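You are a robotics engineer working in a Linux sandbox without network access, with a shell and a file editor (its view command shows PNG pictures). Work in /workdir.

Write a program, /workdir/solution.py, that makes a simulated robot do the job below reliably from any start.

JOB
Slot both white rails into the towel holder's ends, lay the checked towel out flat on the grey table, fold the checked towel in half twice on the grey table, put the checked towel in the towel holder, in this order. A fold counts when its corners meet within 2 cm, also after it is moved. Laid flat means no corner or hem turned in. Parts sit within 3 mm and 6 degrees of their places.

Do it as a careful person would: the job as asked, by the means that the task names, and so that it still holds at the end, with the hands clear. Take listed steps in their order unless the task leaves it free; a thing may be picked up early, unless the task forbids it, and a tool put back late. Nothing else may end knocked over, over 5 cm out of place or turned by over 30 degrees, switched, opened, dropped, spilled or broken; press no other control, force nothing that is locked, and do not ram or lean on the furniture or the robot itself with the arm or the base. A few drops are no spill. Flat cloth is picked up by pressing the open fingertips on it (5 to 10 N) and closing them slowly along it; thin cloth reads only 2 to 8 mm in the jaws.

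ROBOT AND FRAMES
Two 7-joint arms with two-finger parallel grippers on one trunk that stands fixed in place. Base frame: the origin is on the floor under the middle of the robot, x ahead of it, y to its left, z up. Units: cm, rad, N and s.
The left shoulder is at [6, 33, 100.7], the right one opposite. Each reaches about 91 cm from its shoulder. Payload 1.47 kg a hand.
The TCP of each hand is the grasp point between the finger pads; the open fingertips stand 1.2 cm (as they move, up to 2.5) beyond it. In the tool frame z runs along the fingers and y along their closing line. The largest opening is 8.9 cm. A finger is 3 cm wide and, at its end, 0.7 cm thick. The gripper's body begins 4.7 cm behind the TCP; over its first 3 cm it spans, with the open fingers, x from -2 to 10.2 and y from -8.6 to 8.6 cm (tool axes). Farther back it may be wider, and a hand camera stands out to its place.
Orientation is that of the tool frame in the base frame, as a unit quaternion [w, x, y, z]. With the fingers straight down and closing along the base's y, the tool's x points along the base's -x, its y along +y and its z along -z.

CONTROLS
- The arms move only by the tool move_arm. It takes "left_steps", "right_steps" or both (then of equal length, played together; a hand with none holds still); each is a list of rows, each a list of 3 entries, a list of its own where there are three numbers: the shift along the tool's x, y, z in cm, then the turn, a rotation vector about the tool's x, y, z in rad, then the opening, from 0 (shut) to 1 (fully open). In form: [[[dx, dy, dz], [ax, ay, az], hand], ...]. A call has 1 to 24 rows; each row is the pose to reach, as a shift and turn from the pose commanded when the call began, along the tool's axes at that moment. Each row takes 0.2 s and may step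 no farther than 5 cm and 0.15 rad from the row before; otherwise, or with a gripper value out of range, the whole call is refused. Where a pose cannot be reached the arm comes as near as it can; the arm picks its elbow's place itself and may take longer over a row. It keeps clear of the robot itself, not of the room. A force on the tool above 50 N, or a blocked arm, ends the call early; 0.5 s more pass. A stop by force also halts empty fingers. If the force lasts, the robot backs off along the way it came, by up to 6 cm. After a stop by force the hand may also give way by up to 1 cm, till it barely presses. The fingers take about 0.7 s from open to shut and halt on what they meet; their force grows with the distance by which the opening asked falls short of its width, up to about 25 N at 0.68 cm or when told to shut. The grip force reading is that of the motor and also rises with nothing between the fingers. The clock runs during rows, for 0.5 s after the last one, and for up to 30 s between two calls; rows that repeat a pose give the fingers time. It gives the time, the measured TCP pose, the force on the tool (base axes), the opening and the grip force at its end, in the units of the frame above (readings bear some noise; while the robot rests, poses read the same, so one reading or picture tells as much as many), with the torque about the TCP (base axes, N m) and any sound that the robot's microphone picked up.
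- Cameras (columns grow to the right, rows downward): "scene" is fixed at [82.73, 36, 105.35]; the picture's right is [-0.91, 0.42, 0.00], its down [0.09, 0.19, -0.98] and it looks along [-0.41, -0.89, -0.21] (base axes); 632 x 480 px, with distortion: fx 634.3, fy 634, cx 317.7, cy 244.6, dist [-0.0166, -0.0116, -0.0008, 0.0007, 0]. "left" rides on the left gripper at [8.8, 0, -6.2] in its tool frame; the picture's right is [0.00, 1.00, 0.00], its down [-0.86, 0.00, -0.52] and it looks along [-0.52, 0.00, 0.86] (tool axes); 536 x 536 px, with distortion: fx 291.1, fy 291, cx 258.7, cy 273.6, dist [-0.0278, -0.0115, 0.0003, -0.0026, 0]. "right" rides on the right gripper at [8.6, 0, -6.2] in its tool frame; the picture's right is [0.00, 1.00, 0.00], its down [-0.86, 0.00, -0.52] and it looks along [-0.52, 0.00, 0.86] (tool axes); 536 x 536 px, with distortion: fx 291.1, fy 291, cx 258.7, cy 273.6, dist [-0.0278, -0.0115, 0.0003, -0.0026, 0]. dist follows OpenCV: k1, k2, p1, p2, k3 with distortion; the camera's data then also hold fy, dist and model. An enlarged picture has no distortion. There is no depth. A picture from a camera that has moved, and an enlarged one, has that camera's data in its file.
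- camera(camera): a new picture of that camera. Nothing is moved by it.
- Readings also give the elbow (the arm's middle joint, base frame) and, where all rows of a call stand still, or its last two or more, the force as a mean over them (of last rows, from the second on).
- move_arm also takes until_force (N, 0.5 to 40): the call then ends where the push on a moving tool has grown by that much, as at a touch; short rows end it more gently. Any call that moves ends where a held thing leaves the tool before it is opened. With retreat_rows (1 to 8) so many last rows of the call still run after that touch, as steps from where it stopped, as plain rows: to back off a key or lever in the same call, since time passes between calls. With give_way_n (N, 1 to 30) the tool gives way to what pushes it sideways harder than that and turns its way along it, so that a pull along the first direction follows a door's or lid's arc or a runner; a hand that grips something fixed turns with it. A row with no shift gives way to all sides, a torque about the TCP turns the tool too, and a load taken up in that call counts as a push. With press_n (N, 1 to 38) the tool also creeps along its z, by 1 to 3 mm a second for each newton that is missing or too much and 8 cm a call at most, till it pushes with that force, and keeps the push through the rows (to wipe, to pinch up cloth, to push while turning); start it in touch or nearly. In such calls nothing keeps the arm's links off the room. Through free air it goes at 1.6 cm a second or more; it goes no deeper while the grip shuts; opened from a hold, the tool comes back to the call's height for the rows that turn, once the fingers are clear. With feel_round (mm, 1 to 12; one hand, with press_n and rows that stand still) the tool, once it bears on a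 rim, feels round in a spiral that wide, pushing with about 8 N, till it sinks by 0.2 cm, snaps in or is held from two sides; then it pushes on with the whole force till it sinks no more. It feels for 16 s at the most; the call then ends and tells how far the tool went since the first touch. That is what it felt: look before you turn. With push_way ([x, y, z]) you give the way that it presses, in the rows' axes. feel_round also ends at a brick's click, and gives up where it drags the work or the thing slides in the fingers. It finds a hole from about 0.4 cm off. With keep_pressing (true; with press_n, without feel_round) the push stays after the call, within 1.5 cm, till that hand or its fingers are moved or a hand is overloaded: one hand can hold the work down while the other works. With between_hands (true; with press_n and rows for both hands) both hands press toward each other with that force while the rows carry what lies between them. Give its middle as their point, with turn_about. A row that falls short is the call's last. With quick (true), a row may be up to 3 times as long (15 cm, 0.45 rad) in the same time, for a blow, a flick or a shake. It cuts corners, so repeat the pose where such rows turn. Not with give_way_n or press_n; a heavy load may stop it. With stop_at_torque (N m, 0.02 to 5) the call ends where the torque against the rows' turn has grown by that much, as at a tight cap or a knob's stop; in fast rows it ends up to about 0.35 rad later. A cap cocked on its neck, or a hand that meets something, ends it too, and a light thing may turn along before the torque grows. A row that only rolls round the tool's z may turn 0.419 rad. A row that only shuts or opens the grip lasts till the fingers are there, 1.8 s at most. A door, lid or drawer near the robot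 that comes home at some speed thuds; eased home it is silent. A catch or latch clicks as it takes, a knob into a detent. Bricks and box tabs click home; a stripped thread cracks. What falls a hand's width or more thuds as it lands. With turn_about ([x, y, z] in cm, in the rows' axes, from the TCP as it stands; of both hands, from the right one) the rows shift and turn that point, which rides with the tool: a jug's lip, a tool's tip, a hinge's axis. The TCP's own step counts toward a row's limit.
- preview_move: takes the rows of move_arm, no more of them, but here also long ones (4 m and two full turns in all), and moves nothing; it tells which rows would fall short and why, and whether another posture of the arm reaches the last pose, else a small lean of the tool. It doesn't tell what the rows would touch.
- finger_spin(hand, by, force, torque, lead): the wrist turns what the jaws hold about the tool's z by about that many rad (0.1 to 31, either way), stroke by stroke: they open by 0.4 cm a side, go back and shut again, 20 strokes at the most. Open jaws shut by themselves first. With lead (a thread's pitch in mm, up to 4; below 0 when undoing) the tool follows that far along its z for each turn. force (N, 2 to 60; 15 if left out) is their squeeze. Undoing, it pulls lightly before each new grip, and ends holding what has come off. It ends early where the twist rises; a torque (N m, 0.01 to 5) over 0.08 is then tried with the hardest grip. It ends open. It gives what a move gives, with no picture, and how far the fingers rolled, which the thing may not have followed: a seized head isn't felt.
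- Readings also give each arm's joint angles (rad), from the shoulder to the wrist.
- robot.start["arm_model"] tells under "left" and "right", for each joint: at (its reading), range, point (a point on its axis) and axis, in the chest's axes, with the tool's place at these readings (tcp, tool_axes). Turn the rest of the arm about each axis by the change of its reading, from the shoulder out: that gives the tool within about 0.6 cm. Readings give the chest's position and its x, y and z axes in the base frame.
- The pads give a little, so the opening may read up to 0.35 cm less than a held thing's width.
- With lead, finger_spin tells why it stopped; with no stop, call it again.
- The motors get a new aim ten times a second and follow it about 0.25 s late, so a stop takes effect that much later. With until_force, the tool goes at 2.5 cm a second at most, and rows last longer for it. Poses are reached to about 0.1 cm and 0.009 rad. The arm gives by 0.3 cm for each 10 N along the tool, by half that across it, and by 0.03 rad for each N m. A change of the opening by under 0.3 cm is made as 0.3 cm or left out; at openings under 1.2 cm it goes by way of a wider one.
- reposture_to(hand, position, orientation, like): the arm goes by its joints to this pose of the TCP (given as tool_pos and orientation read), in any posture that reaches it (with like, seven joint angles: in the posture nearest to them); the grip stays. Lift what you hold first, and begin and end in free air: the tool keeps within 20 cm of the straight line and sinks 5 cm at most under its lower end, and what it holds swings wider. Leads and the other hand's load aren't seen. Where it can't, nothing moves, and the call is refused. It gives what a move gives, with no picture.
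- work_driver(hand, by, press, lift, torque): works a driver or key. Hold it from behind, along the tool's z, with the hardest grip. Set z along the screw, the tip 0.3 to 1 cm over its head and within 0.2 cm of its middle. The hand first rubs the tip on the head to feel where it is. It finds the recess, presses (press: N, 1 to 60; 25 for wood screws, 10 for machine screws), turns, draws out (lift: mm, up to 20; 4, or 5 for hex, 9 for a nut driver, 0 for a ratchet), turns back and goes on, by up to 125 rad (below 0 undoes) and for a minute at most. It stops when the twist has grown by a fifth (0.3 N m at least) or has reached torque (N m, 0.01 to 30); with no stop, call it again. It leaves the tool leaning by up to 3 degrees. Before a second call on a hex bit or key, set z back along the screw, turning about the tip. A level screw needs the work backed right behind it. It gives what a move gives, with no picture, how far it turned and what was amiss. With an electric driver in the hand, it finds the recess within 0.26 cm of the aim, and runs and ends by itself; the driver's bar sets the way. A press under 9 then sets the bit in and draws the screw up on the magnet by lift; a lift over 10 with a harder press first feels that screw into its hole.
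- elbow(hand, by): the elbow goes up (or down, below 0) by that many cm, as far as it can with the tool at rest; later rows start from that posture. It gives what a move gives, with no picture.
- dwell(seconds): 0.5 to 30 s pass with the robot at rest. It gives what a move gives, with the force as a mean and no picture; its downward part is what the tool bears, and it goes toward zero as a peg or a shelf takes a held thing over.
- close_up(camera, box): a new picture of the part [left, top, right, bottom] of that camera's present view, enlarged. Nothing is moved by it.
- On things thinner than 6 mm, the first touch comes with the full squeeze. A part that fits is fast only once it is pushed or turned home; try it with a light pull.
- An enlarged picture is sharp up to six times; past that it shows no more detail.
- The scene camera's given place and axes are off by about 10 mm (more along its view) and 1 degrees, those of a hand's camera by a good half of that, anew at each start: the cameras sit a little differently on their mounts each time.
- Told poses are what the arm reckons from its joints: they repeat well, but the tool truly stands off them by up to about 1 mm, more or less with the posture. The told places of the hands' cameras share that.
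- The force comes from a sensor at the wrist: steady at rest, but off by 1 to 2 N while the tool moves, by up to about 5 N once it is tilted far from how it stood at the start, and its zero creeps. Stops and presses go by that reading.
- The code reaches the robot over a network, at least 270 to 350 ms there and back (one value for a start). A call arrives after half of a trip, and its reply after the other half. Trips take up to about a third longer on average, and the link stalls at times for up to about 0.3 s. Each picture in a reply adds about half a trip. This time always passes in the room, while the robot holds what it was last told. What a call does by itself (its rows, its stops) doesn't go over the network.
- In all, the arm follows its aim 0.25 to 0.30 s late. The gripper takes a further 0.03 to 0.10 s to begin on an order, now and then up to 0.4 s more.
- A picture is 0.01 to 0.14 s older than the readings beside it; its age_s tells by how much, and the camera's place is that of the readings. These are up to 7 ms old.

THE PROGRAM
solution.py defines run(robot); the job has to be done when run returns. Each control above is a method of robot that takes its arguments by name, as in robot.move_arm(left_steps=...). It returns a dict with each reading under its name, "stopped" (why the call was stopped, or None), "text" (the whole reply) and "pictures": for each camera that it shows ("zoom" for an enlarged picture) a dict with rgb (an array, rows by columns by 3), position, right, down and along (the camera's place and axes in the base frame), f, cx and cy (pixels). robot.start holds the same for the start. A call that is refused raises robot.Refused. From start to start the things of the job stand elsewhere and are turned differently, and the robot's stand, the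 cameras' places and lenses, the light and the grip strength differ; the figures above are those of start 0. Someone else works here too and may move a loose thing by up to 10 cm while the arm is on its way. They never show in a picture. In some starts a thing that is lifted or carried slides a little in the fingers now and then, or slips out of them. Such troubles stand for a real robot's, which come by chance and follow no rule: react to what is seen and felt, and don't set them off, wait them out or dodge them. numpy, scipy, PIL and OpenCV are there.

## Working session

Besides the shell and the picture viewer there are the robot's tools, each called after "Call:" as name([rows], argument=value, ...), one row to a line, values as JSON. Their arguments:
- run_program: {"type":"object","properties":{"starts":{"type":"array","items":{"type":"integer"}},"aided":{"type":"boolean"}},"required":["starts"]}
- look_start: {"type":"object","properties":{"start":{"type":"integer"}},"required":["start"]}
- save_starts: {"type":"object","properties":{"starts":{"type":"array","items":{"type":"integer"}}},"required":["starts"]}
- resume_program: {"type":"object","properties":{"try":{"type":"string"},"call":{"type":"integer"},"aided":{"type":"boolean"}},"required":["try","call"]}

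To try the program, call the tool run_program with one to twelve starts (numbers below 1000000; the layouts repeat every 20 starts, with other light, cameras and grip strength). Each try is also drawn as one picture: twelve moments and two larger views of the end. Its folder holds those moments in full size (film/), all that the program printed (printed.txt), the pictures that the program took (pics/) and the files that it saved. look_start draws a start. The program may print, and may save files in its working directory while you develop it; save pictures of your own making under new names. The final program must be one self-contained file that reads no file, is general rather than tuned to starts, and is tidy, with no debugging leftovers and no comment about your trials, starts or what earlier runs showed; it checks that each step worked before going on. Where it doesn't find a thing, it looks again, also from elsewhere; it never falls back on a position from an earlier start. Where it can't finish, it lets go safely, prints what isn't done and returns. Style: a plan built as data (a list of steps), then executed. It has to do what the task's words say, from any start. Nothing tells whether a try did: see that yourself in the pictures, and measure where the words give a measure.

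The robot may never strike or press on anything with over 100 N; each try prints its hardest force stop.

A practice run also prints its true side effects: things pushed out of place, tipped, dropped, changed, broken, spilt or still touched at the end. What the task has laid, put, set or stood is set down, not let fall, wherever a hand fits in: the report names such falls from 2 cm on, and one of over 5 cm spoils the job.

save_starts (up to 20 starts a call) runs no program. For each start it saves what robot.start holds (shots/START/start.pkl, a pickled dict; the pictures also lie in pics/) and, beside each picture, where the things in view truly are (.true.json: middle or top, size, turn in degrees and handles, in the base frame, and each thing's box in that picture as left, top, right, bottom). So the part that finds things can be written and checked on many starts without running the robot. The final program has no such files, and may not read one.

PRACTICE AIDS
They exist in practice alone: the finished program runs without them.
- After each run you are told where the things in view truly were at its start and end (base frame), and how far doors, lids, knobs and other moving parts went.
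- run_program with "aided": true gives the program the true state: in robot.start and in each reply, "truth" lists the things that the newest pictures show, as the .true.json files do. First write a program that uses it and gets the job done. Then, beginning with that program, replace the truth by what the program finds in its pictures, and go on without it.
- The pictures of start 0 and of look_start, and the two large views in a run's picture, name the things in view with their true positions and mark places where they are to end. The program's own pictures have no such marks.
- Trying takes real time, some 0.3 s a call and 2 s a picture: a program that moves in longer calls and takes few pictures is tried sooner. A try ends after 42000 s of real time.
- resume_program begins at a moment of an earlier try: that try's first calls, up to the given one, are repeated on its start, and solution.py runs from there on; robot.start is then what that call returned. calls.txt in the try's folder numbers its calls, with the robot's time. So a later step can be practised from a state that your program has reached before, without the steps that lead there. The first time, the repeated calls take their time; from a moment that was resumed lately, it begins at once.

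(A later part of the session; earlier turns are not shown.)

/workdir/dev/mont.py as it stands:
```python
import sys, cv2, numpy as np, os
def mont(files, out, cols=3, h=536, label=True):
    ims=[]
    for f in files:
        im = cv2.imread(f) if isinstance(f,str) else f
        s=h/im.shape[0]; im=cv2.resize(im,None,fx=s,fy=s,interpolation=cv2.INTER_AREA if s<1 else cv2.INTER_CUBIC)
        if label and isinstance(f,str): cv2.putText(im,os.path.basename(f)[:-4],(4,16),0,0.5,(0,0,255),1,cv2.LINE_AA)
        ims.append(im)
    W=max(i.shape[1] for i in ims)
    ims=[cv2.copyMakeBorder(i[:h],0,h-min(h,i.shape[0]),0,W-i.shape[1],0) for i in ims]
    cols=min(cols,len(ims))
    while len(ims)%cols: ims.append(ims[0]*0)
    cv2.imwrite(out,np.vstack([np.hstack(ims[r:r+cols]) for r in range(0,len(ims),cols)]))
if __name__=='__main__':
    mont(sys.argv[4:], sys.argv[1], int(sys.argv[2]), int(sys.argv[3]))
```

```bash
cd /workdir; cat src/60_towel.py
```

```text
# ---------------------------------------------------------------- spreading the towel

SIDE = {"left": 1, "right": -1}
PRESS = 7.0
PINCH_GAP, PINCH_DEPTH, PINCH_INSET = 4.3, 4.1, 1.7
CORNER_DEPTH = {"left": 3.3, "right": PINCH_DEPTH}
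HOVER_Z = TABLE_Z + 9
CORNER_DROP, HEM_DROP = 52.0, 47.0
CLOSEST_LOW, CLOSEST_HIGH, UPRIGHT_REACH = 22.0, 13.0, 70.5
EASY_TWIST, SWING_ROWS, DRAG_HALF = 1.7, 6, 14.0
ONE_LAYER, ONE_FOLD, MANY_LAYERS = 0.09, 0.17, 0.65
CAMERAS_INWARD = {"left": PI / 2, "right": 3 * PI / 2}
Needs = collections.namedtuple("Needs", "turns zones spans")
LANE = Needs((-0.05, 0.55), (("anything", 7, (24, 24, 17, 17)), ("tall things", 3, (9, 33, 21, 21))),
             ((SHOULDER["left"], (22, 12), 46, 74), (SHOULDER["right"], (22, -12), 46, 74)))


class TowelHands:
    """The ways in which the hands take cloth up and let it go. turns holds each hand's yaw against the way ahead."""

    def __init__(self, arms):
        self.arms = arms
        self.turns = dict.fromkeys(HANDS, PI)

    def pair(self, spot, half, height, lean=0.0, gap=0.0):
        """Both hands side by side across a spot, their fingertips so high over the table.

        They lean ahead alike: by the given angle, or as far as the reach of either needs.
        """
        points, way = {hand: at_height(spot.at(0, SIDE[hand] * half), TABLE_Z + height) for hand in HANDS}, heading(spot.angle)
        needed = max(lean_to_reach(hand, points[hand] + [0, 0, 2.5], way=way) @ way for hand in HANDS)
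        return {hand: fingertips_at(hand, points[hand], spot.angle + self.turns[hand], gap, max(lean, min(needed, 0.8)) * way)
                for hand in HANDS}

    def work_jaws(self, hands, gaps, **options):
        """Takes the jaws through these openings; opening jaws keep their tips at one height."""
        start = {hand: (self.arms.pos(hand), self.arms.axes(hand)) for hand in hands}
        self.arms.play([{hand: (pos + axes[:, 2] * max(tip_length(gaps[0]) - tip_length(gap), 0), axes, gap)
                         for hand, (pos, axes) in start.items()} for gap in gaps], **options)

    def pinch(self, places, gap, least=ONE_FOLD, most=math.inf, **descent):
        """Presses the open fingertips on the cloth and closes them along it. places maps hands to a point and a yaw."""
        def over(z):
            return {hand: fingertips_at(hand, at_height(point, z), yaw, gap) for hand, (point, yaw) in places.items()}

        arms = self.arms
        arms.go(over(HOVER_Z), rest=1)
        arms.go(over(TABLE_Z + 0.4), step=1.2, **descent)
        self.work_jaws(places, [gap, *np.linspace(gap, 1.4, 6), 0.0], press_n=PRESS)
        log("pinch", [(hand, arms.fingertips(hand), arms.width(hand), arms.force(hand)[2], arms.here(hand).lean) for hand in places])
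        if any(excess(arms.width(hand), least, most) for hand in places):
            self.work_jaws(places, [0.0, *np.linspace(1.4, gap, 6), gap], press_n=PRESS)
            self.raise_hands(places, HOVER_Z)
            raise Missed("a pinch caught too little cloth or too much")
        arms.holding |= set(places)

    def move(self, *legs, **options):
        """Moves with cloth in the jaws, and makes sure that it is still there."""
        whole_way = self.arms.go(*legs, **options)
        log("  moved", self.arms.readings["t"], [(hand, self.arms.fingertips(hand), self.arms.width(hand)) for hand in sorted(self.arms.holding)])
        if any(self.arms.width(hand) < 0.07 for hand in self.arms.holding):
            raise Slipped("the towel has left the jaws")
        return whole_way

    def release(self, hands):
        self.arms.holding -= set(hands)
        self.arms.go({hand: self.arms.shifted(hand, 0, PINCH_GAP) for hand in hands})
        self.raise_hands(hands)

    def withdraw(self, hands, gap=1.5, back=4.0):
        """Opens the jaws a little and draws the fingers back along their length."""
        arms = self.arms
        arms.holding -= set(hands)
        arms.go({hand: arms.shifted(hand, 0, gap) for hand in hands})
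        with contextlib.suppress(OutOfReach):
            arms.go({hand: arms.shifted(hand, -back * arms.axes(hand)[:, 2]) for hand in hands}, step=1)

    def raise_hands(self, hands, z=HOVER_Z + 6):
        arms = self.arms
        arms.go({hand: arms.shifted(hand, np.array([0, 0, max(0.0, z - arms.fingertips(hand)[2])])) for hand in hands})

    def swing(self, stroke):
        """Swings the hanging towel by this stroke and back at its own pace, so that corners caught in its folds fall out."""
        start = {hand: (self.arms.pos(hand), self.arms.axes(hand)) for hand in self.arms.holding}
        self.arms.play([{hand: (pos + at_height(stroke * (1 - math.cos(phase)) / 2, 0), axes, 0.0) for hand, (pos, axes) in start.items()}
                        for phase in np.arange(1, 3 * SWING_ROWS + 1) * 2 * PI / SWING_ROWS], quick=True)
        self.arms.call("dwell", seconds=1.0)


class Spreader(TowelHands):
    """Finds the towel, opens it out and lays it flat."""

    def __init__(self, arms, eye):
        super().__init__(arms)
        self.eye = eye
        self.holder = self.table = self.lane = self.where = self.cloth = self.half = None
        self.strung_out = False

    def survey(self, holder):
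        """Finds the towel and the free part of the table, and chooses the lane in which it is to lie."""
        middle = np.array([52.0, holder.centre[1] + 40])
        views = [self.eye.look(middle + [0, aside], 55) for aside in (-10, 14)]
        self.holder, self.table = holder, Table(views, middle, holder)
        self.lane = next(self.table.spots(*LANE))
        self.where = self.lane.centre

    def observe(self, distance=46, z=CLOTH_Z):
        """The whole towel as seen from above; it is looked for all round where it was last."""
        self.arms.go({"left": PARKED["left"]})
        others = [self.lane.centre, self.holder.centre[:2], self.lane.at(-10, 25), self.lane.at(20), self.lane.at(-20)]
        for _ in range(8):
            try:
                view = self.eye.look(self.where, distance)
                cloth = Cloth(view, self.where, z)
                dump("cloth", (view, self.where))
            except Trouble:
                if not others:
                    raise
                self.where, distance = others.pop(0), 55
                continue
            self.where = cloth.centre
            if cloth.whole:
                self.cloth = cloth
                log("cloth", cloth.centre, cloth.area, [round(c.flaw, 1) for c in cloth.corners()[:4]])
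                return cloth
            distance = min(distance + 5, 58)
        raise Trouble("the towel could not be brought into view")

    def glance(self, point, height):
        """The towel near a point, seen from the right while the left hand holds it."""
        self.arms.go({"right": fingertips_at("right", at_height(point + [0, -2], TABLE_Z + height), PI / 2, FULL_GAP)}, rest=1)
        view = self.eye.snap()
        dump("cloth", (view, point))
        truth()
        return Cloth(view, point)

    def corner_grips(self, hand, corner, extra):
        """The ways to pinch a corner, each a cost, a point, a yaw and the turn that then points the cloth at the other hand.

        The jaws close along an edge, as the weave runs.
        """
        lane, lead, other = self.lane, corner.inward, self.arms.here(HANDS[hand == "left"])
        if hand == "right":
            lead = max([lead, *corner.edges], key=lambda way: way @ (self.arms.fingertips("left")[:2] - corner.tip))
        for (along, across), half_turns in itertools.product((corner.edges, corner.edges[::-1]), (0, 1)):
            point = corner.tip + (CORNER_DEPTH[hand] + extra / 2) * along + (PINCH_INSET + extra) * across
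            yaw = nearest_turn(angle_of(along) - PI / 2 + half_turns * PI, easy_yaw(hand, point), 2 * PI)
            aim = fingertips_at(hand, at_height(point, TABLE_Z), yaw, PINCH_GAP)
            tight = 1 - self.table.room(Spot(point, yaw).border(10.5, 4, 7.5, 7.5), "tall things").min()
            far = stretch(hand, aim.pos, orientation(yaw, aim.lean)) - WRIST_RANGE
            crowded = 12 - math.dist(point - LENS[0] * heading(yaw), other.pos[:2] - LENS[0] * heading(other.yaw))
            easy = easy_yaw(hand, lane.at(-8, SIDE[hand] * 14))
            wanted = nearest_turn(yaw + lane.angle - SIDE[hand] * PI / 2 - angle_of(lead), easy if hand == "left" else yaw, 2 * PI)
            held = np.clip(wanted, easy - EASY_TWIST, easy + EASY_TWIST)
            yield (0.15 * (yaw - easy_yaw(hand, point))**2 + 12 * abs(aim.lean @ along) +
                   1.5 * aim.lean @ aim.lean + max(tight, 0) + max(far, 0) + max(crowded, 0) / 3 + max(2 - self.table.room(point), 0) +
                   abs(wanted - held) + 0.3 * abs(along @ lead)), point, yaw, held - lane.angle

    def pinch_corner(self, hand, find_corners, complaint):
        """Pinches the handiest corner that is found. After a miss it looks again, tries another way and asks less of the grip."""
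        tried = []
        for extra, least, most in ((0.0, ONE_FOLD, MANY_LAYERS), (0.0, ONE_LAYER, MANY_LAYERS), (1.2, ONE_LAYER, math.inf)):
            ways = [(2 * corner.flaw + cost + sum(4 * math.cos(yaw - old_yaw)**2 + 1 for old, old_yaw in tried if math.dist(old, point) < 7),
                     point, yaw, turn)
                    for corner in find_corners() for cost, point, yaw, turn in self.corner_grips(hand, corner, extra)]
            if not ways:
                raise Trouble(complaint)
            cost, point, yaw, self.turns[hand] = min(ways, key=lambda way: way[0])
            log("grip", hand, cost, point, yaw, self.turns[hand])
            with contextlib.suppress(Missed, OutOfReach):
                return self.pinch({hand: (point, yaw)}, PINCH_GAP, least, most)
            self.raise_hands([hand])
            tried.append((point, yaw))
        raise Trouble("the towel's corner cannot be pinched")

    def tips(self, hand, point, height):
        return {hand: fingertips_at(hand, at_height(point, TABLE_Z + height), self.lane.angle + self.turns[hand], 0.0)}

    def abreast(self, ahead, half, height, lean=0.0):
        return self.pair(self.lane.moved(ahead), half, height, lean)

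    def distances(self, spot, half):
        """How far the hands would be from their shoulders, on either side of a spot."""
        return [np.linalg.norm(spot.at(0, SIDE[hand] * half) - SHOULDER[hand][:2]) for hand in HANDS]

    def nearest(self, ahead, half, least):
        """The place along the lane, no nearer than ahead, that keeps both hands so far from their shoulders."""
        while min(self.distances(self.lane.moved(ahead), half)) < least:
            ahead += 1
        return ahead

    def fetch(self, cloth):
        """Brings a towel that has fallen in or by the holder back to the lane."""
        arms = self.arms
        points, depth = cloth.chart.points[cloth.mask], ndimage.distance_transform_edt(cloth.mask)[cloth.mask]
        to_rim = abs((abs(self.holder.to_local(at_height(points, TABLE_Z))[:, :2]) - HOLDER_SIZE[:2] / 2).max(1))
        point = points[np.argmax(np.minimum(depth * cloth.chart.cell, 4) + np.minimum(to_rim, 8))]
        self.pinch({"right": (point, closing_yaw("right", point, heading(self.holder.angle)))}, 6.0, until_force=5)
        self.turns["right"] = PI
        self.move({"right": arms.shifted("right", np.array([0, 0, 45]))}, self.tips("right", self.lane.at(-5, -5), 48), step=3)
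        self.put_down()

    def heap_corners(self):
        """The corners of the towel as it lies. If it has been strung out, the end that hung lowest is a true one."""
        cloth = self.observe()
        if (abs(self.holder.to_local(at_height(cloth.centre, TABLE_Z))[:2]) < HOLDER_SIZE[:2] / 2 + 6).all():
            self.fetch(cloth)
            cloth = self.observe()
        self.arms.go({"right": PARKED["right"]})
        corners, tail = cloth.corners(), cloth.tip_toward(-heading(self.lane.angle))
        return corners + [replace(tail, flaw=min(tail.flaw, 0.4) if self.strung_out else 9.0)]

    def take_corner(self):
        self.pinch_corner("left", self.heap_corners, "no corner of the towel is in sight")
        self.strung_out = False

    def swing_by_corner(self, hand):
        middle = self.lane.at(-6)
        stroke = 24 * SIDE[hand] * left_of(outward(hand, middle))
        self.move({hand: self.arms.shifted(hand, np.array([0, 0, 12]))}, self.tips(hand, middle - stroke / 2, CORNER_DROP + 5), step=3, rest=1)
        self.swing(stroke)

    def take_diagonal(self):
        """Hangs the towel from the left hand, brushes its lowest corner along the table and takes that with the right."""
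        line = Spot(self.lane.at(-9, -3), self.lane.angle + 1.1).moved(26)
        self.swing_by_corner("left")
        self.move(self.tips("left", line.at(-39), CORNER_DROP + 4), step=2.5, rest=3)
        self.move(self.tips("left", line.at(-37), CORNER_DROP), self.tips("left", line.at(-21), CORNER_DROP - 6),
                  self.tips("left", line.centre, 28), step=2.5)

        def tail():
            corner = self.glance(line.at(-28), 22).tip_toward(-heading(line.angle))
            log("tail", corner.tip, corner.flaw, np.linalg.norm(corner.tip - line.centre))
            return [corner] if corner.flaw < TRUE_CORNER or math.dist(corner.tip, line.centre) > 22 else []

        self.pinch_corner("right", tail, "the towel does not hang from a corner")
        if math.dist(self.arms.fingertips("right")[:2], line.centre) < 18:
            self.release(["left"])
            self.move({"right": self.arms.shifted("right", np.array([0, 0, 18]))}, step=3)
            raise Trouble("the left hand had no true corner")

    def tauten(self, spot):
        """Draws the hands apart till the cloth between them pulls; gives half of a span that is just short of that."""
        self.move({"right": self.arms.shifted("right", np.array([0, 0, 8]))}, self.pair(spot, 11.3, 32), step=3)
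        self.move(self.pair(spot, 26, 32), step=0.5, until_force=4)
        span = np.linalg.norm(self.arms.fingertips("left") - self.arms.fingertips("right"))
        log("taut", span, self.arms.force("left"), self.arms.force("right"))
        return span / 2 - 0.5

    def lay_flaps(self, spot):
        """Lays the two corners that hang between the hands on the table, and frees the right hand."""
        line = spot.moved(0, self.half - 24.5)
        self.move(self.pair(line.moved(9), self.half, 30), step=2, rest=3)
        self.move(*[self.pair(line.moved(ahead), self.half, height) for ahead, height in ((7, 27), (-3, 22), (-14, 11))], step=2.5)
        with contextlib.suppress(OutOfReach):
            self.move({**self.tips("left", spot.at(-13, 24), 11), **self.tips("right", spot.at(-15, -11), 2)}, step=2.5)
        self.release(["right"])

    def take_hem(self):
        """Stretches the diagonal, and then trades the right hand's corner for the one next to the left hand's."""
        spot = self.lane.moved(self.nearest(-21, 11, CLOSEST_LOW) + 15)

        def next_corner():
            corners = self.glance(spot.at(4, 3), 30).corners()
            log("flaps", [(np.round(spot.locate(c.tip), 1), c.flaw) for c in corners[:5]])
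            return [corner for corner in corners if corner.flaw < 2.3 and np.linalg.norm(corner.tip - spot.at(2, 9)) < 9]

        self.half = self.tauten(spot)
        if self.half > TOWEL_WIDTH / 2:
            self.lay_flaps(spot)
            self.pinch_corner("right", next_corner, "no corner lies next to the held one")
            self.half = self.tauten(spot)
        if self.half > TOWEL_WIDTH / 2:
            raise Trouble("the corners in hand do not end one hem")

    def hang(self):
        """Lifts the towel clear by both hands and swings it out."""
        self.move(self.abreast(self.nearest(-24, self.half, CLOSEST_LOW) + 14, self.half, HEM_DROP + 1), step=3, rest=1)
        self.swing(-14 * heading(self.lane.angle))

    def lay_back(self):
        """Lays the towel down toward the robot, so that its free hem lies open; the rest piles up at the lane's near end."""
        half, lane = self.half, self.lane
        self.hang()
        start = self.farthest(half, 73)
        run = min(start - 17 - self.nearest(-26, half, CLOSEST_LOW), 36)
        path = [(start - 3, 43.5), (start - 17, 38), (start - 17 - run, 38 - run), (start - 17 - run + min(36 - run, 6), 2)]
        self.move(self.abreast(start, half, HEM_DROP - 1), step=2.5, rest=3)
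        self.move(*[self.abreast(ahead, half, height) for ahead, height in path], step=2.5)
        self.release(HANDS)
        self.where = lane.at(start - 15 - run / 2)

    def drag(self, spot, distance):
        """Presses the closed fingertips of both hands on the cloth beside a spot, and draws it so far ahead."""
        def over(ahead, height):
            return self.pair(spot.moved(ahead), DRAG_HALF, height)

        self.turns = dict(CAMERAS_INWARD)
        self.arms.go(self.pair(spot.moved(-5), DRAG_HALF + 2, 20), over(0, 3), rest=1)
        self.arms.go(over(0, 0.4), step=1.2)
        self.arms.step_through([over(ahead, 0.1) for ahead in [0, 0, *np.linspace(0, distance, min(8 + round(abs(distance)), 22))]], press_n=PRESS)
        log("dragged", [(hand, self.arms.fingertips(hand), self.arms.force(hand), self.arms.here(hand).lean) for hand in HANDS])
        self.raise_hands(HANDS)
        self.where = self.where + distance * heading(spot.angle)

    def farthest(self, half, reach):
        """The last place along the lane that keeps both hands within this reach of their shoulders."""
        return max(ahead for ahead in range(-20, 27) if max(self.distances(self.lane.moved(ahead), half)) < reach)

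    def lay_away(self):
        """Lays the towel down away from the robot, and undoes the pinches by opening the jaws while they press."""
        half, lane = self.half, self.lane
        start = self.nearest(-33, half, CLOSEST_HIGH)
        end = min(self.farthest(half, UPRIGHT_REACH - 2), max(start + 47, 15))
        self.move(self.abreast(start, half, 45), step=2, rest=3)
        self.move(self.abreast(start + 2, half, 42), self.abreast(start + 14, half, 36.5), self.abreast(end - 2, half, 3, 0.45), step=2.5)
        self.move(self.abreast(end, half, 0.5, 0.45), self.abreast(end, half, 0.4), step=0.8)
        truth('scene')
        self.arms.holding.clear()
        self.work_jaws(HANDS, [0.0] * 3 + [*np.linspace(1.4, PINCH_GAP + 0.5, 7), PINCH_GAP + 0.5], press_n=PRESS)
        self.raise_hands(HANDS)
        self.where = lane.at(end - 19)

    def relay(self, cloth):
        """Takes the towel by its far hem and lays it out. A hem beyond the upright hands' reach is only drawn nearer."""
        hem = cloth.hem_toward(heading(self.lane.angle))
        if hem is None:
            raise Trouble("the towel's far hem does not lie open")
        insets = {hand: PINCH_INSET + 2.7 * (cloth.gap_to(hem.at(0, SIDE[hand] * TOWEL_WIDTH / 2)) > 1.2) for hand in HANDS}
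        spot = hem.moved(-PINCH_DEPTH, (insets["right"] - insets["left"]) / 2)
        self.half, self.turns = (TOWEL_WIDTH - sum(insets.values())) / 2, dict(CAMERAS_INWARD)
        beyond = max(self.distances(spot, self.half)) - UPRIGHT_REACH
        log("relay", hem.centre, hem.angle, insets, beyond)
        if beyond > 0:
            self.drag(hem.moved(-15), -1.1 * beyond - 3)
            raise Missed("the hem was out of reach")
        self.arms.go(self.pair(spot.moved(-5), self.half + 2, 20, gap=PINCH_GAP))
        self.pinch({hand: (spot.at(0, SIDE[hand] * self.half), spot.angle + self.turns[hand]) for hand in HANDS}, PINCH_GAP)
        self.half -= 0.2
        self.move(self.pair(spot.moved(-5), self.half, 12), step=3)
        self.hang()
        self.lay_away()

    def smooth(self, cloth):
        """Draws the towel straight, and to the middle of the lane, by the very edge of its far hem."""
        right, left = sorted(sorted(cloth.quadrangle()[0], key=lambda corner: self.lane.locate(corner)[0])[2:],
                             key=lambda corner: self.lane.locate(corner)[1])
        hem = Spot((left + right) / 2, angle_of(left - right) - PI / 2)
        right, left = (cloth.outline[np.argsort(np.linalg.norm(cloth.outline - hem.at(0, side * DRAG_HALF), axis=1))[:20]].mean(0)
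                       for side in (-1, 1))
        hem = Spot((left + right) / 2, angle_of(left - right) - PI / 2)
        log("smooth", hem.centre, hem.angle, np.linalg.norm(left - right))
        if math.cos(hem.angle - self.lane.angle) > 0.9:
            self.drag(hem.moved(-0.8), np.clip(TOWEL_LENGTH / 2 - self.lane.locate(hem.centre)[0], 4, 16))

    def is_flat(self, cloth):
        corners, stray = cloth.quadrangle()
        sides = np.linalg.norm(corners - np.roll(corners, -1, 0), axis=1)
        log("flat?", sides, stray, [cloth.gap_to(corner) for corner in corners], corners.ravel())
        return (stray < 1.1 and max(cloth.gap_to(corner) for corner in corners) < 1.1 and
                (abs(sides - [TOWEL_LENGTH, TOWEL_WIDTH] * 2) < 1.0).all())

    def lay_flat(self):
        """Lays the towel down and smooths it, again and again, till it is seen to be flat."""
        smoothings = 0
        for _ in range(12):
            cloth = self.observe()
            truth()
            if self.is_flat(cloth):
                return
            try:
                if smoothings:
                    smoothings -= 1
                    self.smooth(cloth)
                else:
                    self.relay(cloth)
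                    smoothings = 2
            except (Missed, Slipped):
                self.put_down()
        raise Trouble("the towel does not come to lie flat")

    def string_out(self, hand):
        """Lays the towel that hangs from this hand along the lane, so that its lowest end lies open."""
        start = self.nearest(-27, 0, CLOSEST_LOW)
        end = max(ahead for ahead in range(-20, 21) if np.linalg.norm(self.lane.at(ahead) - SHOULDER[hand][:2]) < 82)
        self.swing_by_corner(hand)
        self.move(self.tips(hand, self.lane.at(start), CORNER_DROP + 4), step=2.5, rest=3)
        self.move(*[self.tips(hand, self.lane.at(ahead), height)
                    for ahead, height in ((start + 2, CORNER_DROP), (start + 18, CORNER_DROP - 7), (end, 2.5))], step=2.5)
        self.strung_out = True

    def put_down(self):
        """Frees the hands. If one still holds the towel, it first sets it down in the lane."""
        arms = self.arms
        keepers = [hand for hand in HANDS if hand in arms.holding and arms.width(hand) > 0.07][:1]
        arms.holding = set(keepers)
        others = [hand for hand in HANDS if hand not in keepers]
        self.release(others)
        arms.go({hand: PARKED[hand] for hand in others})
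        self.where, self.turns = self.lane.centre, dict.fromkeys(HANDS, PI)
        for hand in keepers:
            tips = arms.fingertips(hand)
            way = np.linspace(tips[:2], self.lane.centre, 20)
            spot = way[np.argmax(np.minimum(self.table.room(way, "tall things") - 13, self.table.room(way) - 3).clip(None, 0))]
            with contextlib.suppress(Slipped):
                if tips[2] < TABLE_Z + 15:
                    self.move(self.tips(hand, spot, 12), self.tips(hand, spot, 2.5), step=2)
                else:
                    self.string_out(hand)
            self.release([hand])
```

```bash
cd /workdir; cat src/50_cloth.py; cat dev/h17.py dev/log.py dev/pic.sh
```

```text
# ---------------------------------------------------------------- seeing the towel and the free table

TOWEL_LENGTH, TOWEL_WIDTH = 47.2, 33.2
CLOTH_Z = TABLE_Z + 0.2
OUTLINE_STEP = 0.15
TRUE_CORNER = 1.5


def is_yellow(tones):
    return (tones[..., 1] > 0.38) & (tones[..., 1] > 1.9 * tones[..., 0])


def fit_line(points):
    """A point on the line through the points, its direction from the first to the last, and their scatter."""
    middle = points.mean(0)
    _, spread, ways = np.linalg.svd(points - middle, full_matrices=False)
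    return middle, ways[0] * math.copysign(1.0, ways[0] @ (points[-1] - points[0])), spread[1] / math.sqrt(len(points))


def crossing(one, other):
    """Where two lines, each a point and a direction, meet."""
    return one[0] + one[1] * ((other[0] - one[0]) @ left_of(other[1])) / (one[1] @ left_of(other[1]) + 1e-9)


@dataclass
class Corner:
    """A pointed place of the towel's outline; its edges lead anticlockwise and clockwise from the tip.

    The lower the flaw, the more it looks like a true corner that lies flat.
    """
    tip: np.ndarray
    edges: np.ndarray
    flaw: float

    @property
    def inward(self):
        return unit(self.edges.sum(0))


class Cloth:
    """The towel as one picture shows it, taken to lie at height z."""

    def __init__(self, view, near, z=CLOTH_Z):
        self.chart = chart = Chart(near, 42, 0.14)
        self.tones, seen = chart.draw(view, z)
        self.yellow = is_yellow(self.tones) & seen
        warmth = ndimage.gaussian_filter(self.tones[..., 0] + self.tones[..., 1], 0.7)
        striped = (warmth > 0.13) & (self.tones[..., 0] < 0.18) & chart.grown(self.yellow, 1.2) & seen
        mask = (striped | self.yellow) & (warmth > cv2.dilate(warmth, chart.disc(0.3)) / 2)
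        patches = chart.patches(chart.tidy(mask, 0.55, 0.15), 25)
        if not patches:
            raise Trouble("the towel is not in sight")
        self.mask = ndimage.binary_fill_holes(patches[0])
        self.area = self.mask.sum() * chart.cell**2
        self.centre = chart.points[self.mask].mean(0)
        self.unseen = chart.grown(~seen, 0.8)
        self.whole = not (self.mask & self.unseen).any()
        self.outline = self._trace()

    def _trace(self):
        """Evenly spaced points round the towel, anticlockwise."""
        contour = max(cv2.findContours(self.mask.astype(np.uint8), cv2.RETR_EXTERNAL, cv2.CHAIN_APPROX_NONE)[0], key=len)
        points = ndimage.gaussian_filter1d(self.chart.place(contour[:, 0]), 1.2, axis=0, mode="wrap")
        if cv2.contourArea(points.astype(np.float32), oriented=True) < 0:
            points = points[::-1]
        run = np.concatenate([[0], np.cumsum(np.linalg.norm(np.diff(points, axis=0), axis=1))])
        return np.stack([np.interp(np.arange(0, run[-1], OUTLINE_STEP), run, column) for column in points.T], axis=1)

    def at(self, layer, points):
        column, row = np.moveaxis(np.clip(self.chart.pixel(points).round().astype(int), 0, self.chart.size - 1), -1, 0)
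        return layer[row, column]

    def corners(self):
        """The pointed places of the outline, the most corner-like first."""
        span = round(2.5 / OUTLINE_STEP)
        before, after = self.outline - np.roll(self.outline, span, 0), np.roll(self.outline, -span, 0) - self.outline
        turns = np.arctan2(before[:, 0] * after[:, 1] - before[:, 1] * after[:, 0], (before * after).sum(1))
        peaks = np.flatnonzero((turns > 0.7) & (turns == ndimage.maximum_filter1d(turns, 2 * span, mode="wrap")))
        return sorted((self._corner(k) for k in peaks if not self.at(self.unseen, self.outline[k])),
                      key=lambda corner: corner.flaw)

    def _corner(self, index):
        """A true corner is square and sharp, and holds one plain, evenly lit check with a stripe on each side."""
        steps = np.arange(round(0.7 / OUTLINE_STEP), round(5.5 / OUTLINE_STEP))
        lines = [fit_line(self.outline.take(index + side * steps, axis=0, mode="wrap")) for side in (1, -1)]
        edges, tip = np.array([line[1] for line in lines]), self.outline[index]
        bluntness = np.linalg.norm(crossing(*lines) - tip)
        if bluntness < 1.2:
            tip = crossing(*lines)
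        grid = tip + np.moveaxis(np.meshgrid(*[np.arange(1.2, 6.7, 0.2)] * 2, indexing="ij"), 0, -1) @ edges
        yellow, light = self.at(self.yellow, grid), self.at(self.tones[..., 2], grid)
        flaws = [abs(edges[0] @ edges[1]) / 0.4, max(line[2] for line in lines) / 0.3, bluntness / 1.5,
                 (1 - yellow[:12, :12].mean()) / 0.2, light[:12, :12].std() / 0.15,
                 yellow[12:, :12].mean(1).min(), yellow[:12, 12:].mean(0).min()]
        return Corner(tip, edges, float(np.linalg.norm(flaws)))

    def tip_toward(self, way):
        """The most corner-like place at the end of the towel that reaches farthest this way."""
        tip = self.outline[np.argmax(self.outline @ way)]
        for corner in self.corners():
            if (tip - corner.tip) @ way < (6 if corner.flaw < TRUE_CORNER else 1.5):
                return corner
        around = self.chart.points[self.mask]
        inward = angle_of(around[np.linalg.norm(around - tip, axis=1) < 6].mean(0) - tip)
        return Corner(tip, np.array([heading(inward - PI / 4), heading(inward + PI / 4)]), 3.0)

    def side_line(self, start, way, length):
        """The line that fits the outline beside a stretch from start along way, and how far the outline covers that."""
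        offsets = self.outline - start
        along = offsets @ way
        near = np.flatnonzero((along > 1) & (along < length) & (abs(offsets @ left_of(way)) < 0.7 + 0.12 * along))
        if len(near) < 10:
            return (start, way, math.inf), 0.0
        return fit_line(self.outline[near[np.argsort(along[near])]]), len(near) * OUTLINE_STEP

    def hem_toward(self, way):
        """The middle of a hem that lies open this way, facing outward, or None. One of its corners may be turned in."""
        for corner, side in itertools.product(self.corners(), (1, -1)):
            along = corner.edges[0 if side > 0 else 1]
            if corner.flaw > TRUE_CORNER or side * left_of(along) @ way > -0.75:
                continue
            (point, along, scatter), covered = self.side_line(corner.tip, along, TOWEL_WIDTH - 6)
            outward = -side * left_of(along)
            start = point + along * ((corner.tip - point) @ along)
            band = self.outline[abs((self.outline - start) @ outward + 4) < 4] - start
            width = (band @ along).max()
            log("hem?", corner.tip, corner.flaw, scatter, covered, width)
            if scatter < 0.45 and covered > TOWEL_WIDTH - 12 and -2.6 < width - TOWEL_WIDTH < 1.5:
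                return Spot(start + along * TOWEL_WIDTH / 2, angle_of(outward))
        return None

    def gap_to(self, point):
        return np.linalg.norm(self.outline - point, axis=1).min()

    def quadrangle(self):
        """The corners of the four-sided figure that fits the outline, anticlockwise from the start of a long side.

        Also gives how far the outline strays from that figure.
        """
        corners = rectangle(*self.chart.box_round(self.mask))
        for _ in range(3):
            lines = []
            for start, end in zip(corners, np.roll(corners, -1, 0)):
                along = (self.outline - start) @ unit(end - start)
                aside = abs((self.outline - start) @ left_of(unit(end - start)))
                near = (along > 1.5) & (along < np.linalg.norm(end - start) - 1.5) & (aside < 4)
                if near.sum() < 10:
                    return corners, math.inf
                lines.append(fit_line(self.outline[near]))
            corners = np.array([crossing(lines[k - 1], lines[k]) for k in range(4)])
        border = np.concatenate([np.linspace(start, end, 40) for start, end in zip(corners, np.roll(corners, -1, 0))])
        gaps = np.linalg.norm(border[:, None] - self.outline, axis=2)
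        return corners, max(gaps.min(1).max(), gaps.min(0).max() - 0.3)


@dataclass
class Spot:
    """A place on the table with a direction that counts as ahead."""
    centre: np.ndarray
    angle: float

    def at(self, ahead, left=0.0):
        return self.centre + ahead * heading(self.angle) + left * left_of(heading(self.angle))

    def moved(self, ahead, left=0.0):
        return Spot(self.at(ahead, left), self.angle)

    def locate(self, point):
        """How far ahead and to the left a point lies."""
        offset = np.asarray(point)[:2] - self.centre
        return offset @ heading(self.angle), offset @ left_of(heading(self.angle))

    def border(self, behind, ahead, right, left):
        corners = [self.at(-behind, -right), self.at(ahead, -right), self.at(ahead, left), self.at(-behind, left)]
        return np.concatenate([np.linspace(corners[k - 1], corners[k], 24) for k in range(4)])


class Table:
    """Where the table top is free, as far as it has been seen."""

    def __init__(self, views, near, holder):
        self.chart = chart = Chart(near, 52, 0.5)
        seen_at_all, taken = np.zeros((2, chart.size, chart.size), bool)
        edges = []
        for view in views:
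            tones, seen = chart.draw(view)
            towel = chart.grown(chart.tidy(is_yellow(tones) & seen, 1.0, 0.5), 2.0)
            taken |= seen & ~towel & (np.linalg.norm(tones[..., :2], axis=-1) > 0.17)
            seen_at_all |= seen
            edges += self._edges(tones, seen & ~towel, near)
        if not edges:
            raise Trouble("the table's edge is not in sight")
        self.edge = max(edges)
        taken = chart.tidy(taken, 1.0, 1.0) | ~seen_at_all
        box = chart.fill(rectangle(holder.centre, holder.angle, *HOLDER_SIZE[:2]))
        brink = chart.points[..., 0] < self.edge
        tall = taken & seen_at_all & ~chart.grown(box, 6) & ~chart.grown(brink, 2)
        self._to = {"anything": self._distances(taken | box | brink), "low things": self._distances(tall | box),
                    "tall things": self._distances(tall)}

    def _edges(self, tones, seen, near):
        """The x of every long, sharp step between the robot and the given place; the last is the table's edge."""
        steps = np.linalg.norm(tones[3:] - tones[:-3], axis=-1)
        steps = ndimage.maximum_filter1d(steps, 3, axis=0)
        usable = seen[3:] & seen[:-3] & (abs(self.chart.points[3:, :, 1] - near[1]) < 22)
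        return [x for x, row, use in zip(self.chart.points[:, 0, 0], steps, usable)
                if x < near[0] - 10 and use.sum() > 50 and np.percentile(row[use], 35) > 0.12]

    def _distances(self, taken):
        return self.chart.cell * (ndimage.distance_transform_edt(~taken) - ndimage.distance_transform_edt(taken))

    def room(self, points, to="anything"):
        """How far the points are from things on the table; "anything" takes in the table's edge."""
        column, row = np.moveaxis(np.clip(self.chart.pixel(points).round().astype(int), 0, self.chart.size - 1), -1, 0)
        return self._to[to][row, column]

    def spots(self, turns, zones, spans):
        """Places for a piece of work, the best first, each well apart from the ones before.

        turns is the range of their direction, against the mean direction of the two arms. Each zone names what
        to keep clear of, by how much, and how far the work extends behind, ahead, to the right and to the left.
        Each span names a point of the robot, a point ahead and to the left of the spot, and a range of distances.
        """
        centres = self.chart.points[::2, ::2].reshape(-1, 2)
        centres = centres[self.room(centres) > 8]
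        natural = np.mean([np.arctan2(*(centres - SHOULDER[hand][:2]).T[::-1]) for hand in HANDS], axis=0)
        angles, costs = np.radians(np.arange(-60, 61, 4)), []
        for angle in angles:
            spot = Spot(np.zeros(2), angle)
            cost = 150 * excess(angle - natural, *turns)**2 + 3 * (angle - natural - np.mean(turns))**2
            for to, wanted, extent in zones:
                cost += 40 * np.maximum(1 - self.room(centres[:, None] + spot.border(*extent), to).min(1) / wanted, 0)**2
            for anchor, point, least, most in spans:
                cost += excess(np.linalg.norm(centres + spot.at(*point) - anchor[:2], axis=1), least, most)**2 / 6
            costs.append(cost)
        costs = np.array(costs)
        for _ in range(12):
            k, j = np.unravel_index(costs.argmin(), costs.shape)
            log("spot", centres[j], math.degrees(angles[k]), float(costs[k, j]), [float(self.room(Spot(centres[j], angles[k]).border(*extent), to).min()) for to, _, extent in zones], np.array([np.linalg.norm(Spot(centres[j], angles[k]).at(*point) - anchor[:2]) for anchor, point, _, _ in spans]).round())
            yield Spot(centres[j], angles[k])
            costs[np.hypot(30 * (angles[:, None] - angles[k]), np.linalg.norm(centres - centres[j], axis=1)) < 4] = np.inf


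def rel(fo, tag, s):
    C = own()
    L = np.array([[*s.locate(c), c[2] - 74] for c in C])
    log(tag, 'x', L[:, 0].round(1), 'y', L[:, 1].round(1), 'z', L[:, 2].round(1), 'max', max(np.linalg.norm(a - b) for a in C for b in C), fo.arms.width('right'), fo.arms.force('right'))
def run(robot):
    n, plan, arms, eye, work, sp, fo = resume(robot)
    arms.gap = dict.fromkeys(HANDS, 0.0); arms.holding = set(HANDS)
    TRY.update(fling=1)
    landing = Spot(np.array([56., -12.]), 0.0)
    carry, brush, jerk = fo.fold_path(landing, 1.3)
    arms.go(carry[0], step=2.5); arms.go(*carry[1:], step=2, rest=3); arms.go(*brush, step=2); arms.step_through(jerk, quick=True)
    base = landing.moved(-(fo.flap - 1.2) / 2, fo.half + CREASE_INSET)
    rel(fo, 'landed', base)
    fo.leave(['right'])
    def left(v, z, gap=0.0, lean=0.75): return {'left': fingertips_at('left', at_height(base.at(v, -1.8), TABLE_Z + z), base.angle + fo.turns['left'], gap, lean * heading(base.angle))}
    def right(s, z, gap, lean):
        axes = orientation(s.angle + PI / 2, lean * heading(s.angle)) @ Rotation.from_rotvec([0, SPLAY, 0]).as_matrix()
        if axes[:2, 2] @ left_of(heading(s.angle)) < 0: axes = orientation(s.angle + PI / 2, lean * heading(s.angle)) @ Rotation.from_rotvec([0, -SPLAY, 0]).as_matrix()
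        aim = Aim.of(None, axes); aim.yaw = nearest_turn(aim.yaw, s.angle + PI / 2, 2 * PI)
        return {'right': fingertips_at('right', at_height(s.centre, TABLE_Z + z), aim.yaw, gap, aim.lean)}
    arms.go({**right(base.moved(-3, -U - 12), 12, GAP, 0.8), **left(2.5, 7)}, step=2)
    def mid(v, z, gap): return right(base.moved(v, -U), max(z - (gap / 2 + .7) * math.sin(0.85) - .3, .2), gap, 0.85)
    arms.go(mid(V - 5, 3.2 + 4.4, GAP), rest=1); arms.call('camera', camera='right')
    arms.go(mid(V, 3.2, GAP), step=1.2, rest=1)
    rel(fo, 'inserted', base); arms.call('camera', camera='right'); peek(arms.fingertips('right') + [2, 0, 3], 100)
    arms.step_through([mid(V, 3.2, g) for g in (3.8, 3.0, 2.2, 1.4)])
    fo.work_jaws(['right'], [0.0]); arms.holding.add('right')
    rel(fo, 'shut', base); arms.call('camera', camera='right')
    arms.go(left(0.5, 1.5), step=1.5); fo.withdraw(['left']); arms.go(left(-4, 12, 1.5), step=3); arms.go({'left': PARKED['left']})
    rel(fo, 'handed', base)
    drop = 16.6 - 3.5
    a = nearest_turn(work.holder.angle + PI / 2, 0)
    middle = Spot(work.holder.centre[:2], a).moved(0, 11.8 - U)
    rim, end = middle.moved(11.1), middle.moved(9.3 - drop)
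    R, F = RIM_Z - TABLE_Z, FLOOR_Z - TABLE_Z
    for k, lean in enumerate(LEANS):
        drape = [right(rim.moved(5), R + drop - 3, 0.0, lean), right(rim.moved(-0.33 * drop), R + 0.73 * drop, 0.0, lean), right(rim.moved(-0.65 * drop), R + 0.4 * drop, 0.0, (2 * lean + .45) / 3),
                 right(end.moved(0.5), F + 3.5, 0.0, 0.6), right(end, F + 1.3, 0.0, 0.45)]
        top = right(rim.moved(5), R + drop + 3, 0.0, lean)
        if k == 0:
            arms.go(right(base.moved(V + 1, -U), 5, 0.0, 1.05), right(base.moved(V + 4, -U), 10, 0.0, lean), right(base.moved(12, -U), R + drop + 3, 0.0, lean), top, step=2.5, rest=3)
        else: arms.go(drape[3], drape[2], drape[1], top, step=2.5, rest=3)
        rel(fo, 'hang', rim.moved(5)); peek(arms.fingertips('right') - [0, 0, 6], 90)
        arms.go(*drape, step=2); rel(fo, f'{lean} DOWN', end)
    fo.leave(['right'], 2.0); rel(fo, 'free', end)
    sp.where = work.holder.centre[:2]; sp.observe(30, FLOOR_Z + .8)
GAP, U, V, SPLAY, LEANS = 4.8, 10.5, 2.2, 0.25, (1.2, 0.7)


import pickle
LOG = open('log.txt', 'w')
np.set_printoptions(precision=2, suppress=True, linewidth=250, legacy='1.25')
def _r(a): return round(a, 2) if isinstance(a, float) else [_r(b) for b in a] if isinstance(a, (list, tuple)) else a
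def log(*a):
    if a and a[0] is not None: print(*map(_r, a), file=LOG, flush=True)
_N = [0]
_KINDS = (View, Body, Spot, Table, Chart, Corner)
def _plain(o):
    if isinstance(o, (list, tuple)): return [_plain(b) for b in o]
    if isinstance(o, _KINDS): return dict({k: _plain(v) for k, v in o.__dict__.items()}, _class=type(o).__name__)
    return o
def _unplain(o):
    if isinstance(o, list): return [_unplain(b) for b in o]
    if isinstance(o, dict) and '_class' in o:
        x = object.__new__(globals()[o['_class']]); x.__dict__.update({k: _unplain(v) for k, v in o.items() if k != '_class'}); return x
    return o
def dump(name, o):
    _N[0] += 1; pickle.dump(_plain(o), open(f'dump_{_N[0]:02d}_{name}.pkl', 'wb'))
_ARMS = []
_STATE = ['mount', 'holder', 'held', 'filled', 'table', 'lane', 'where', 'tail', 'strung_out', 'trail', 'landing', 'crease', 'half', 'flap', 'turns', 'way']
def keep(*things): _ARMS[:] = things
def begin(step):
    t = _ARMS[0].readings['t']
    log('STEP', step.name, t)
    pickle.dump([{k: _plain(v) for k, v in x.__dict__.items() if k in _STATE} for x in _ARMS[1:]], open(f'state_{t:06.1f}.pkl', 'wb'))
def restore(state):
    for x, d in zip(_ARMS[1:], state): x.__dict__.update({k: _unplain(v) for k, v in d.items()})
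def truth(cam='right'):
    r = _ARMS[0].call('camera', camera=cam) if cam == 'scene' else _ARMS[0].readings
    t = [t for t in r.get('truth', []) if t['name'] == 'checked towel']
    if t:
        C = np.array(t[0]['own_corners'])
        log('   TRUTH', (C - [*C.mean(0)[:2], 74]).round(1).tolist(), C.mean(0)[:2], t[0]['lies_open'], t[0]['top_z'], 'pairs', np.array([np.linalg.norm(C[i] - C[j]) for i, j in ((0, 3), (1, 2), (0, 1), (3, 2), (0, 2), (1, 3))]).round(1))
        return C
_SCENE = []
def peek(point, w=60, tag=''):
    arms = _ARMS[0]
    if not _SCENE: _SCENE.append(View(arms.call('camera', camera='scene')['pictures']['scene'], np.zeros(6)))
    u, v = _SCENE[0].project(np.asarray(point, float)[None])[0]
    u, v = np.clip(u, w, 631 - w), np.clip(v, w * .75, 479 - w * .75)
    r = arms.call('close_up', camera='scene', box=[int(u - w), int(v - w * .75), int(u + w), int(v + w * .75)])
    log('peek', tag, r.get('t', arms.readings['t']))
#!/bin/bash
cd /workdir; date; R=$(ls -d runs/* | tail -1); grep -v -E "^spot|moved|stow ways|peek" $R/log.txt | cut -c1-200; python3 dev/mont.py tmp/m.png ${1:-4} ${2:-320} $(ls $R/pics/*.png | grep -v -E "/000_|scene" | sort)
```

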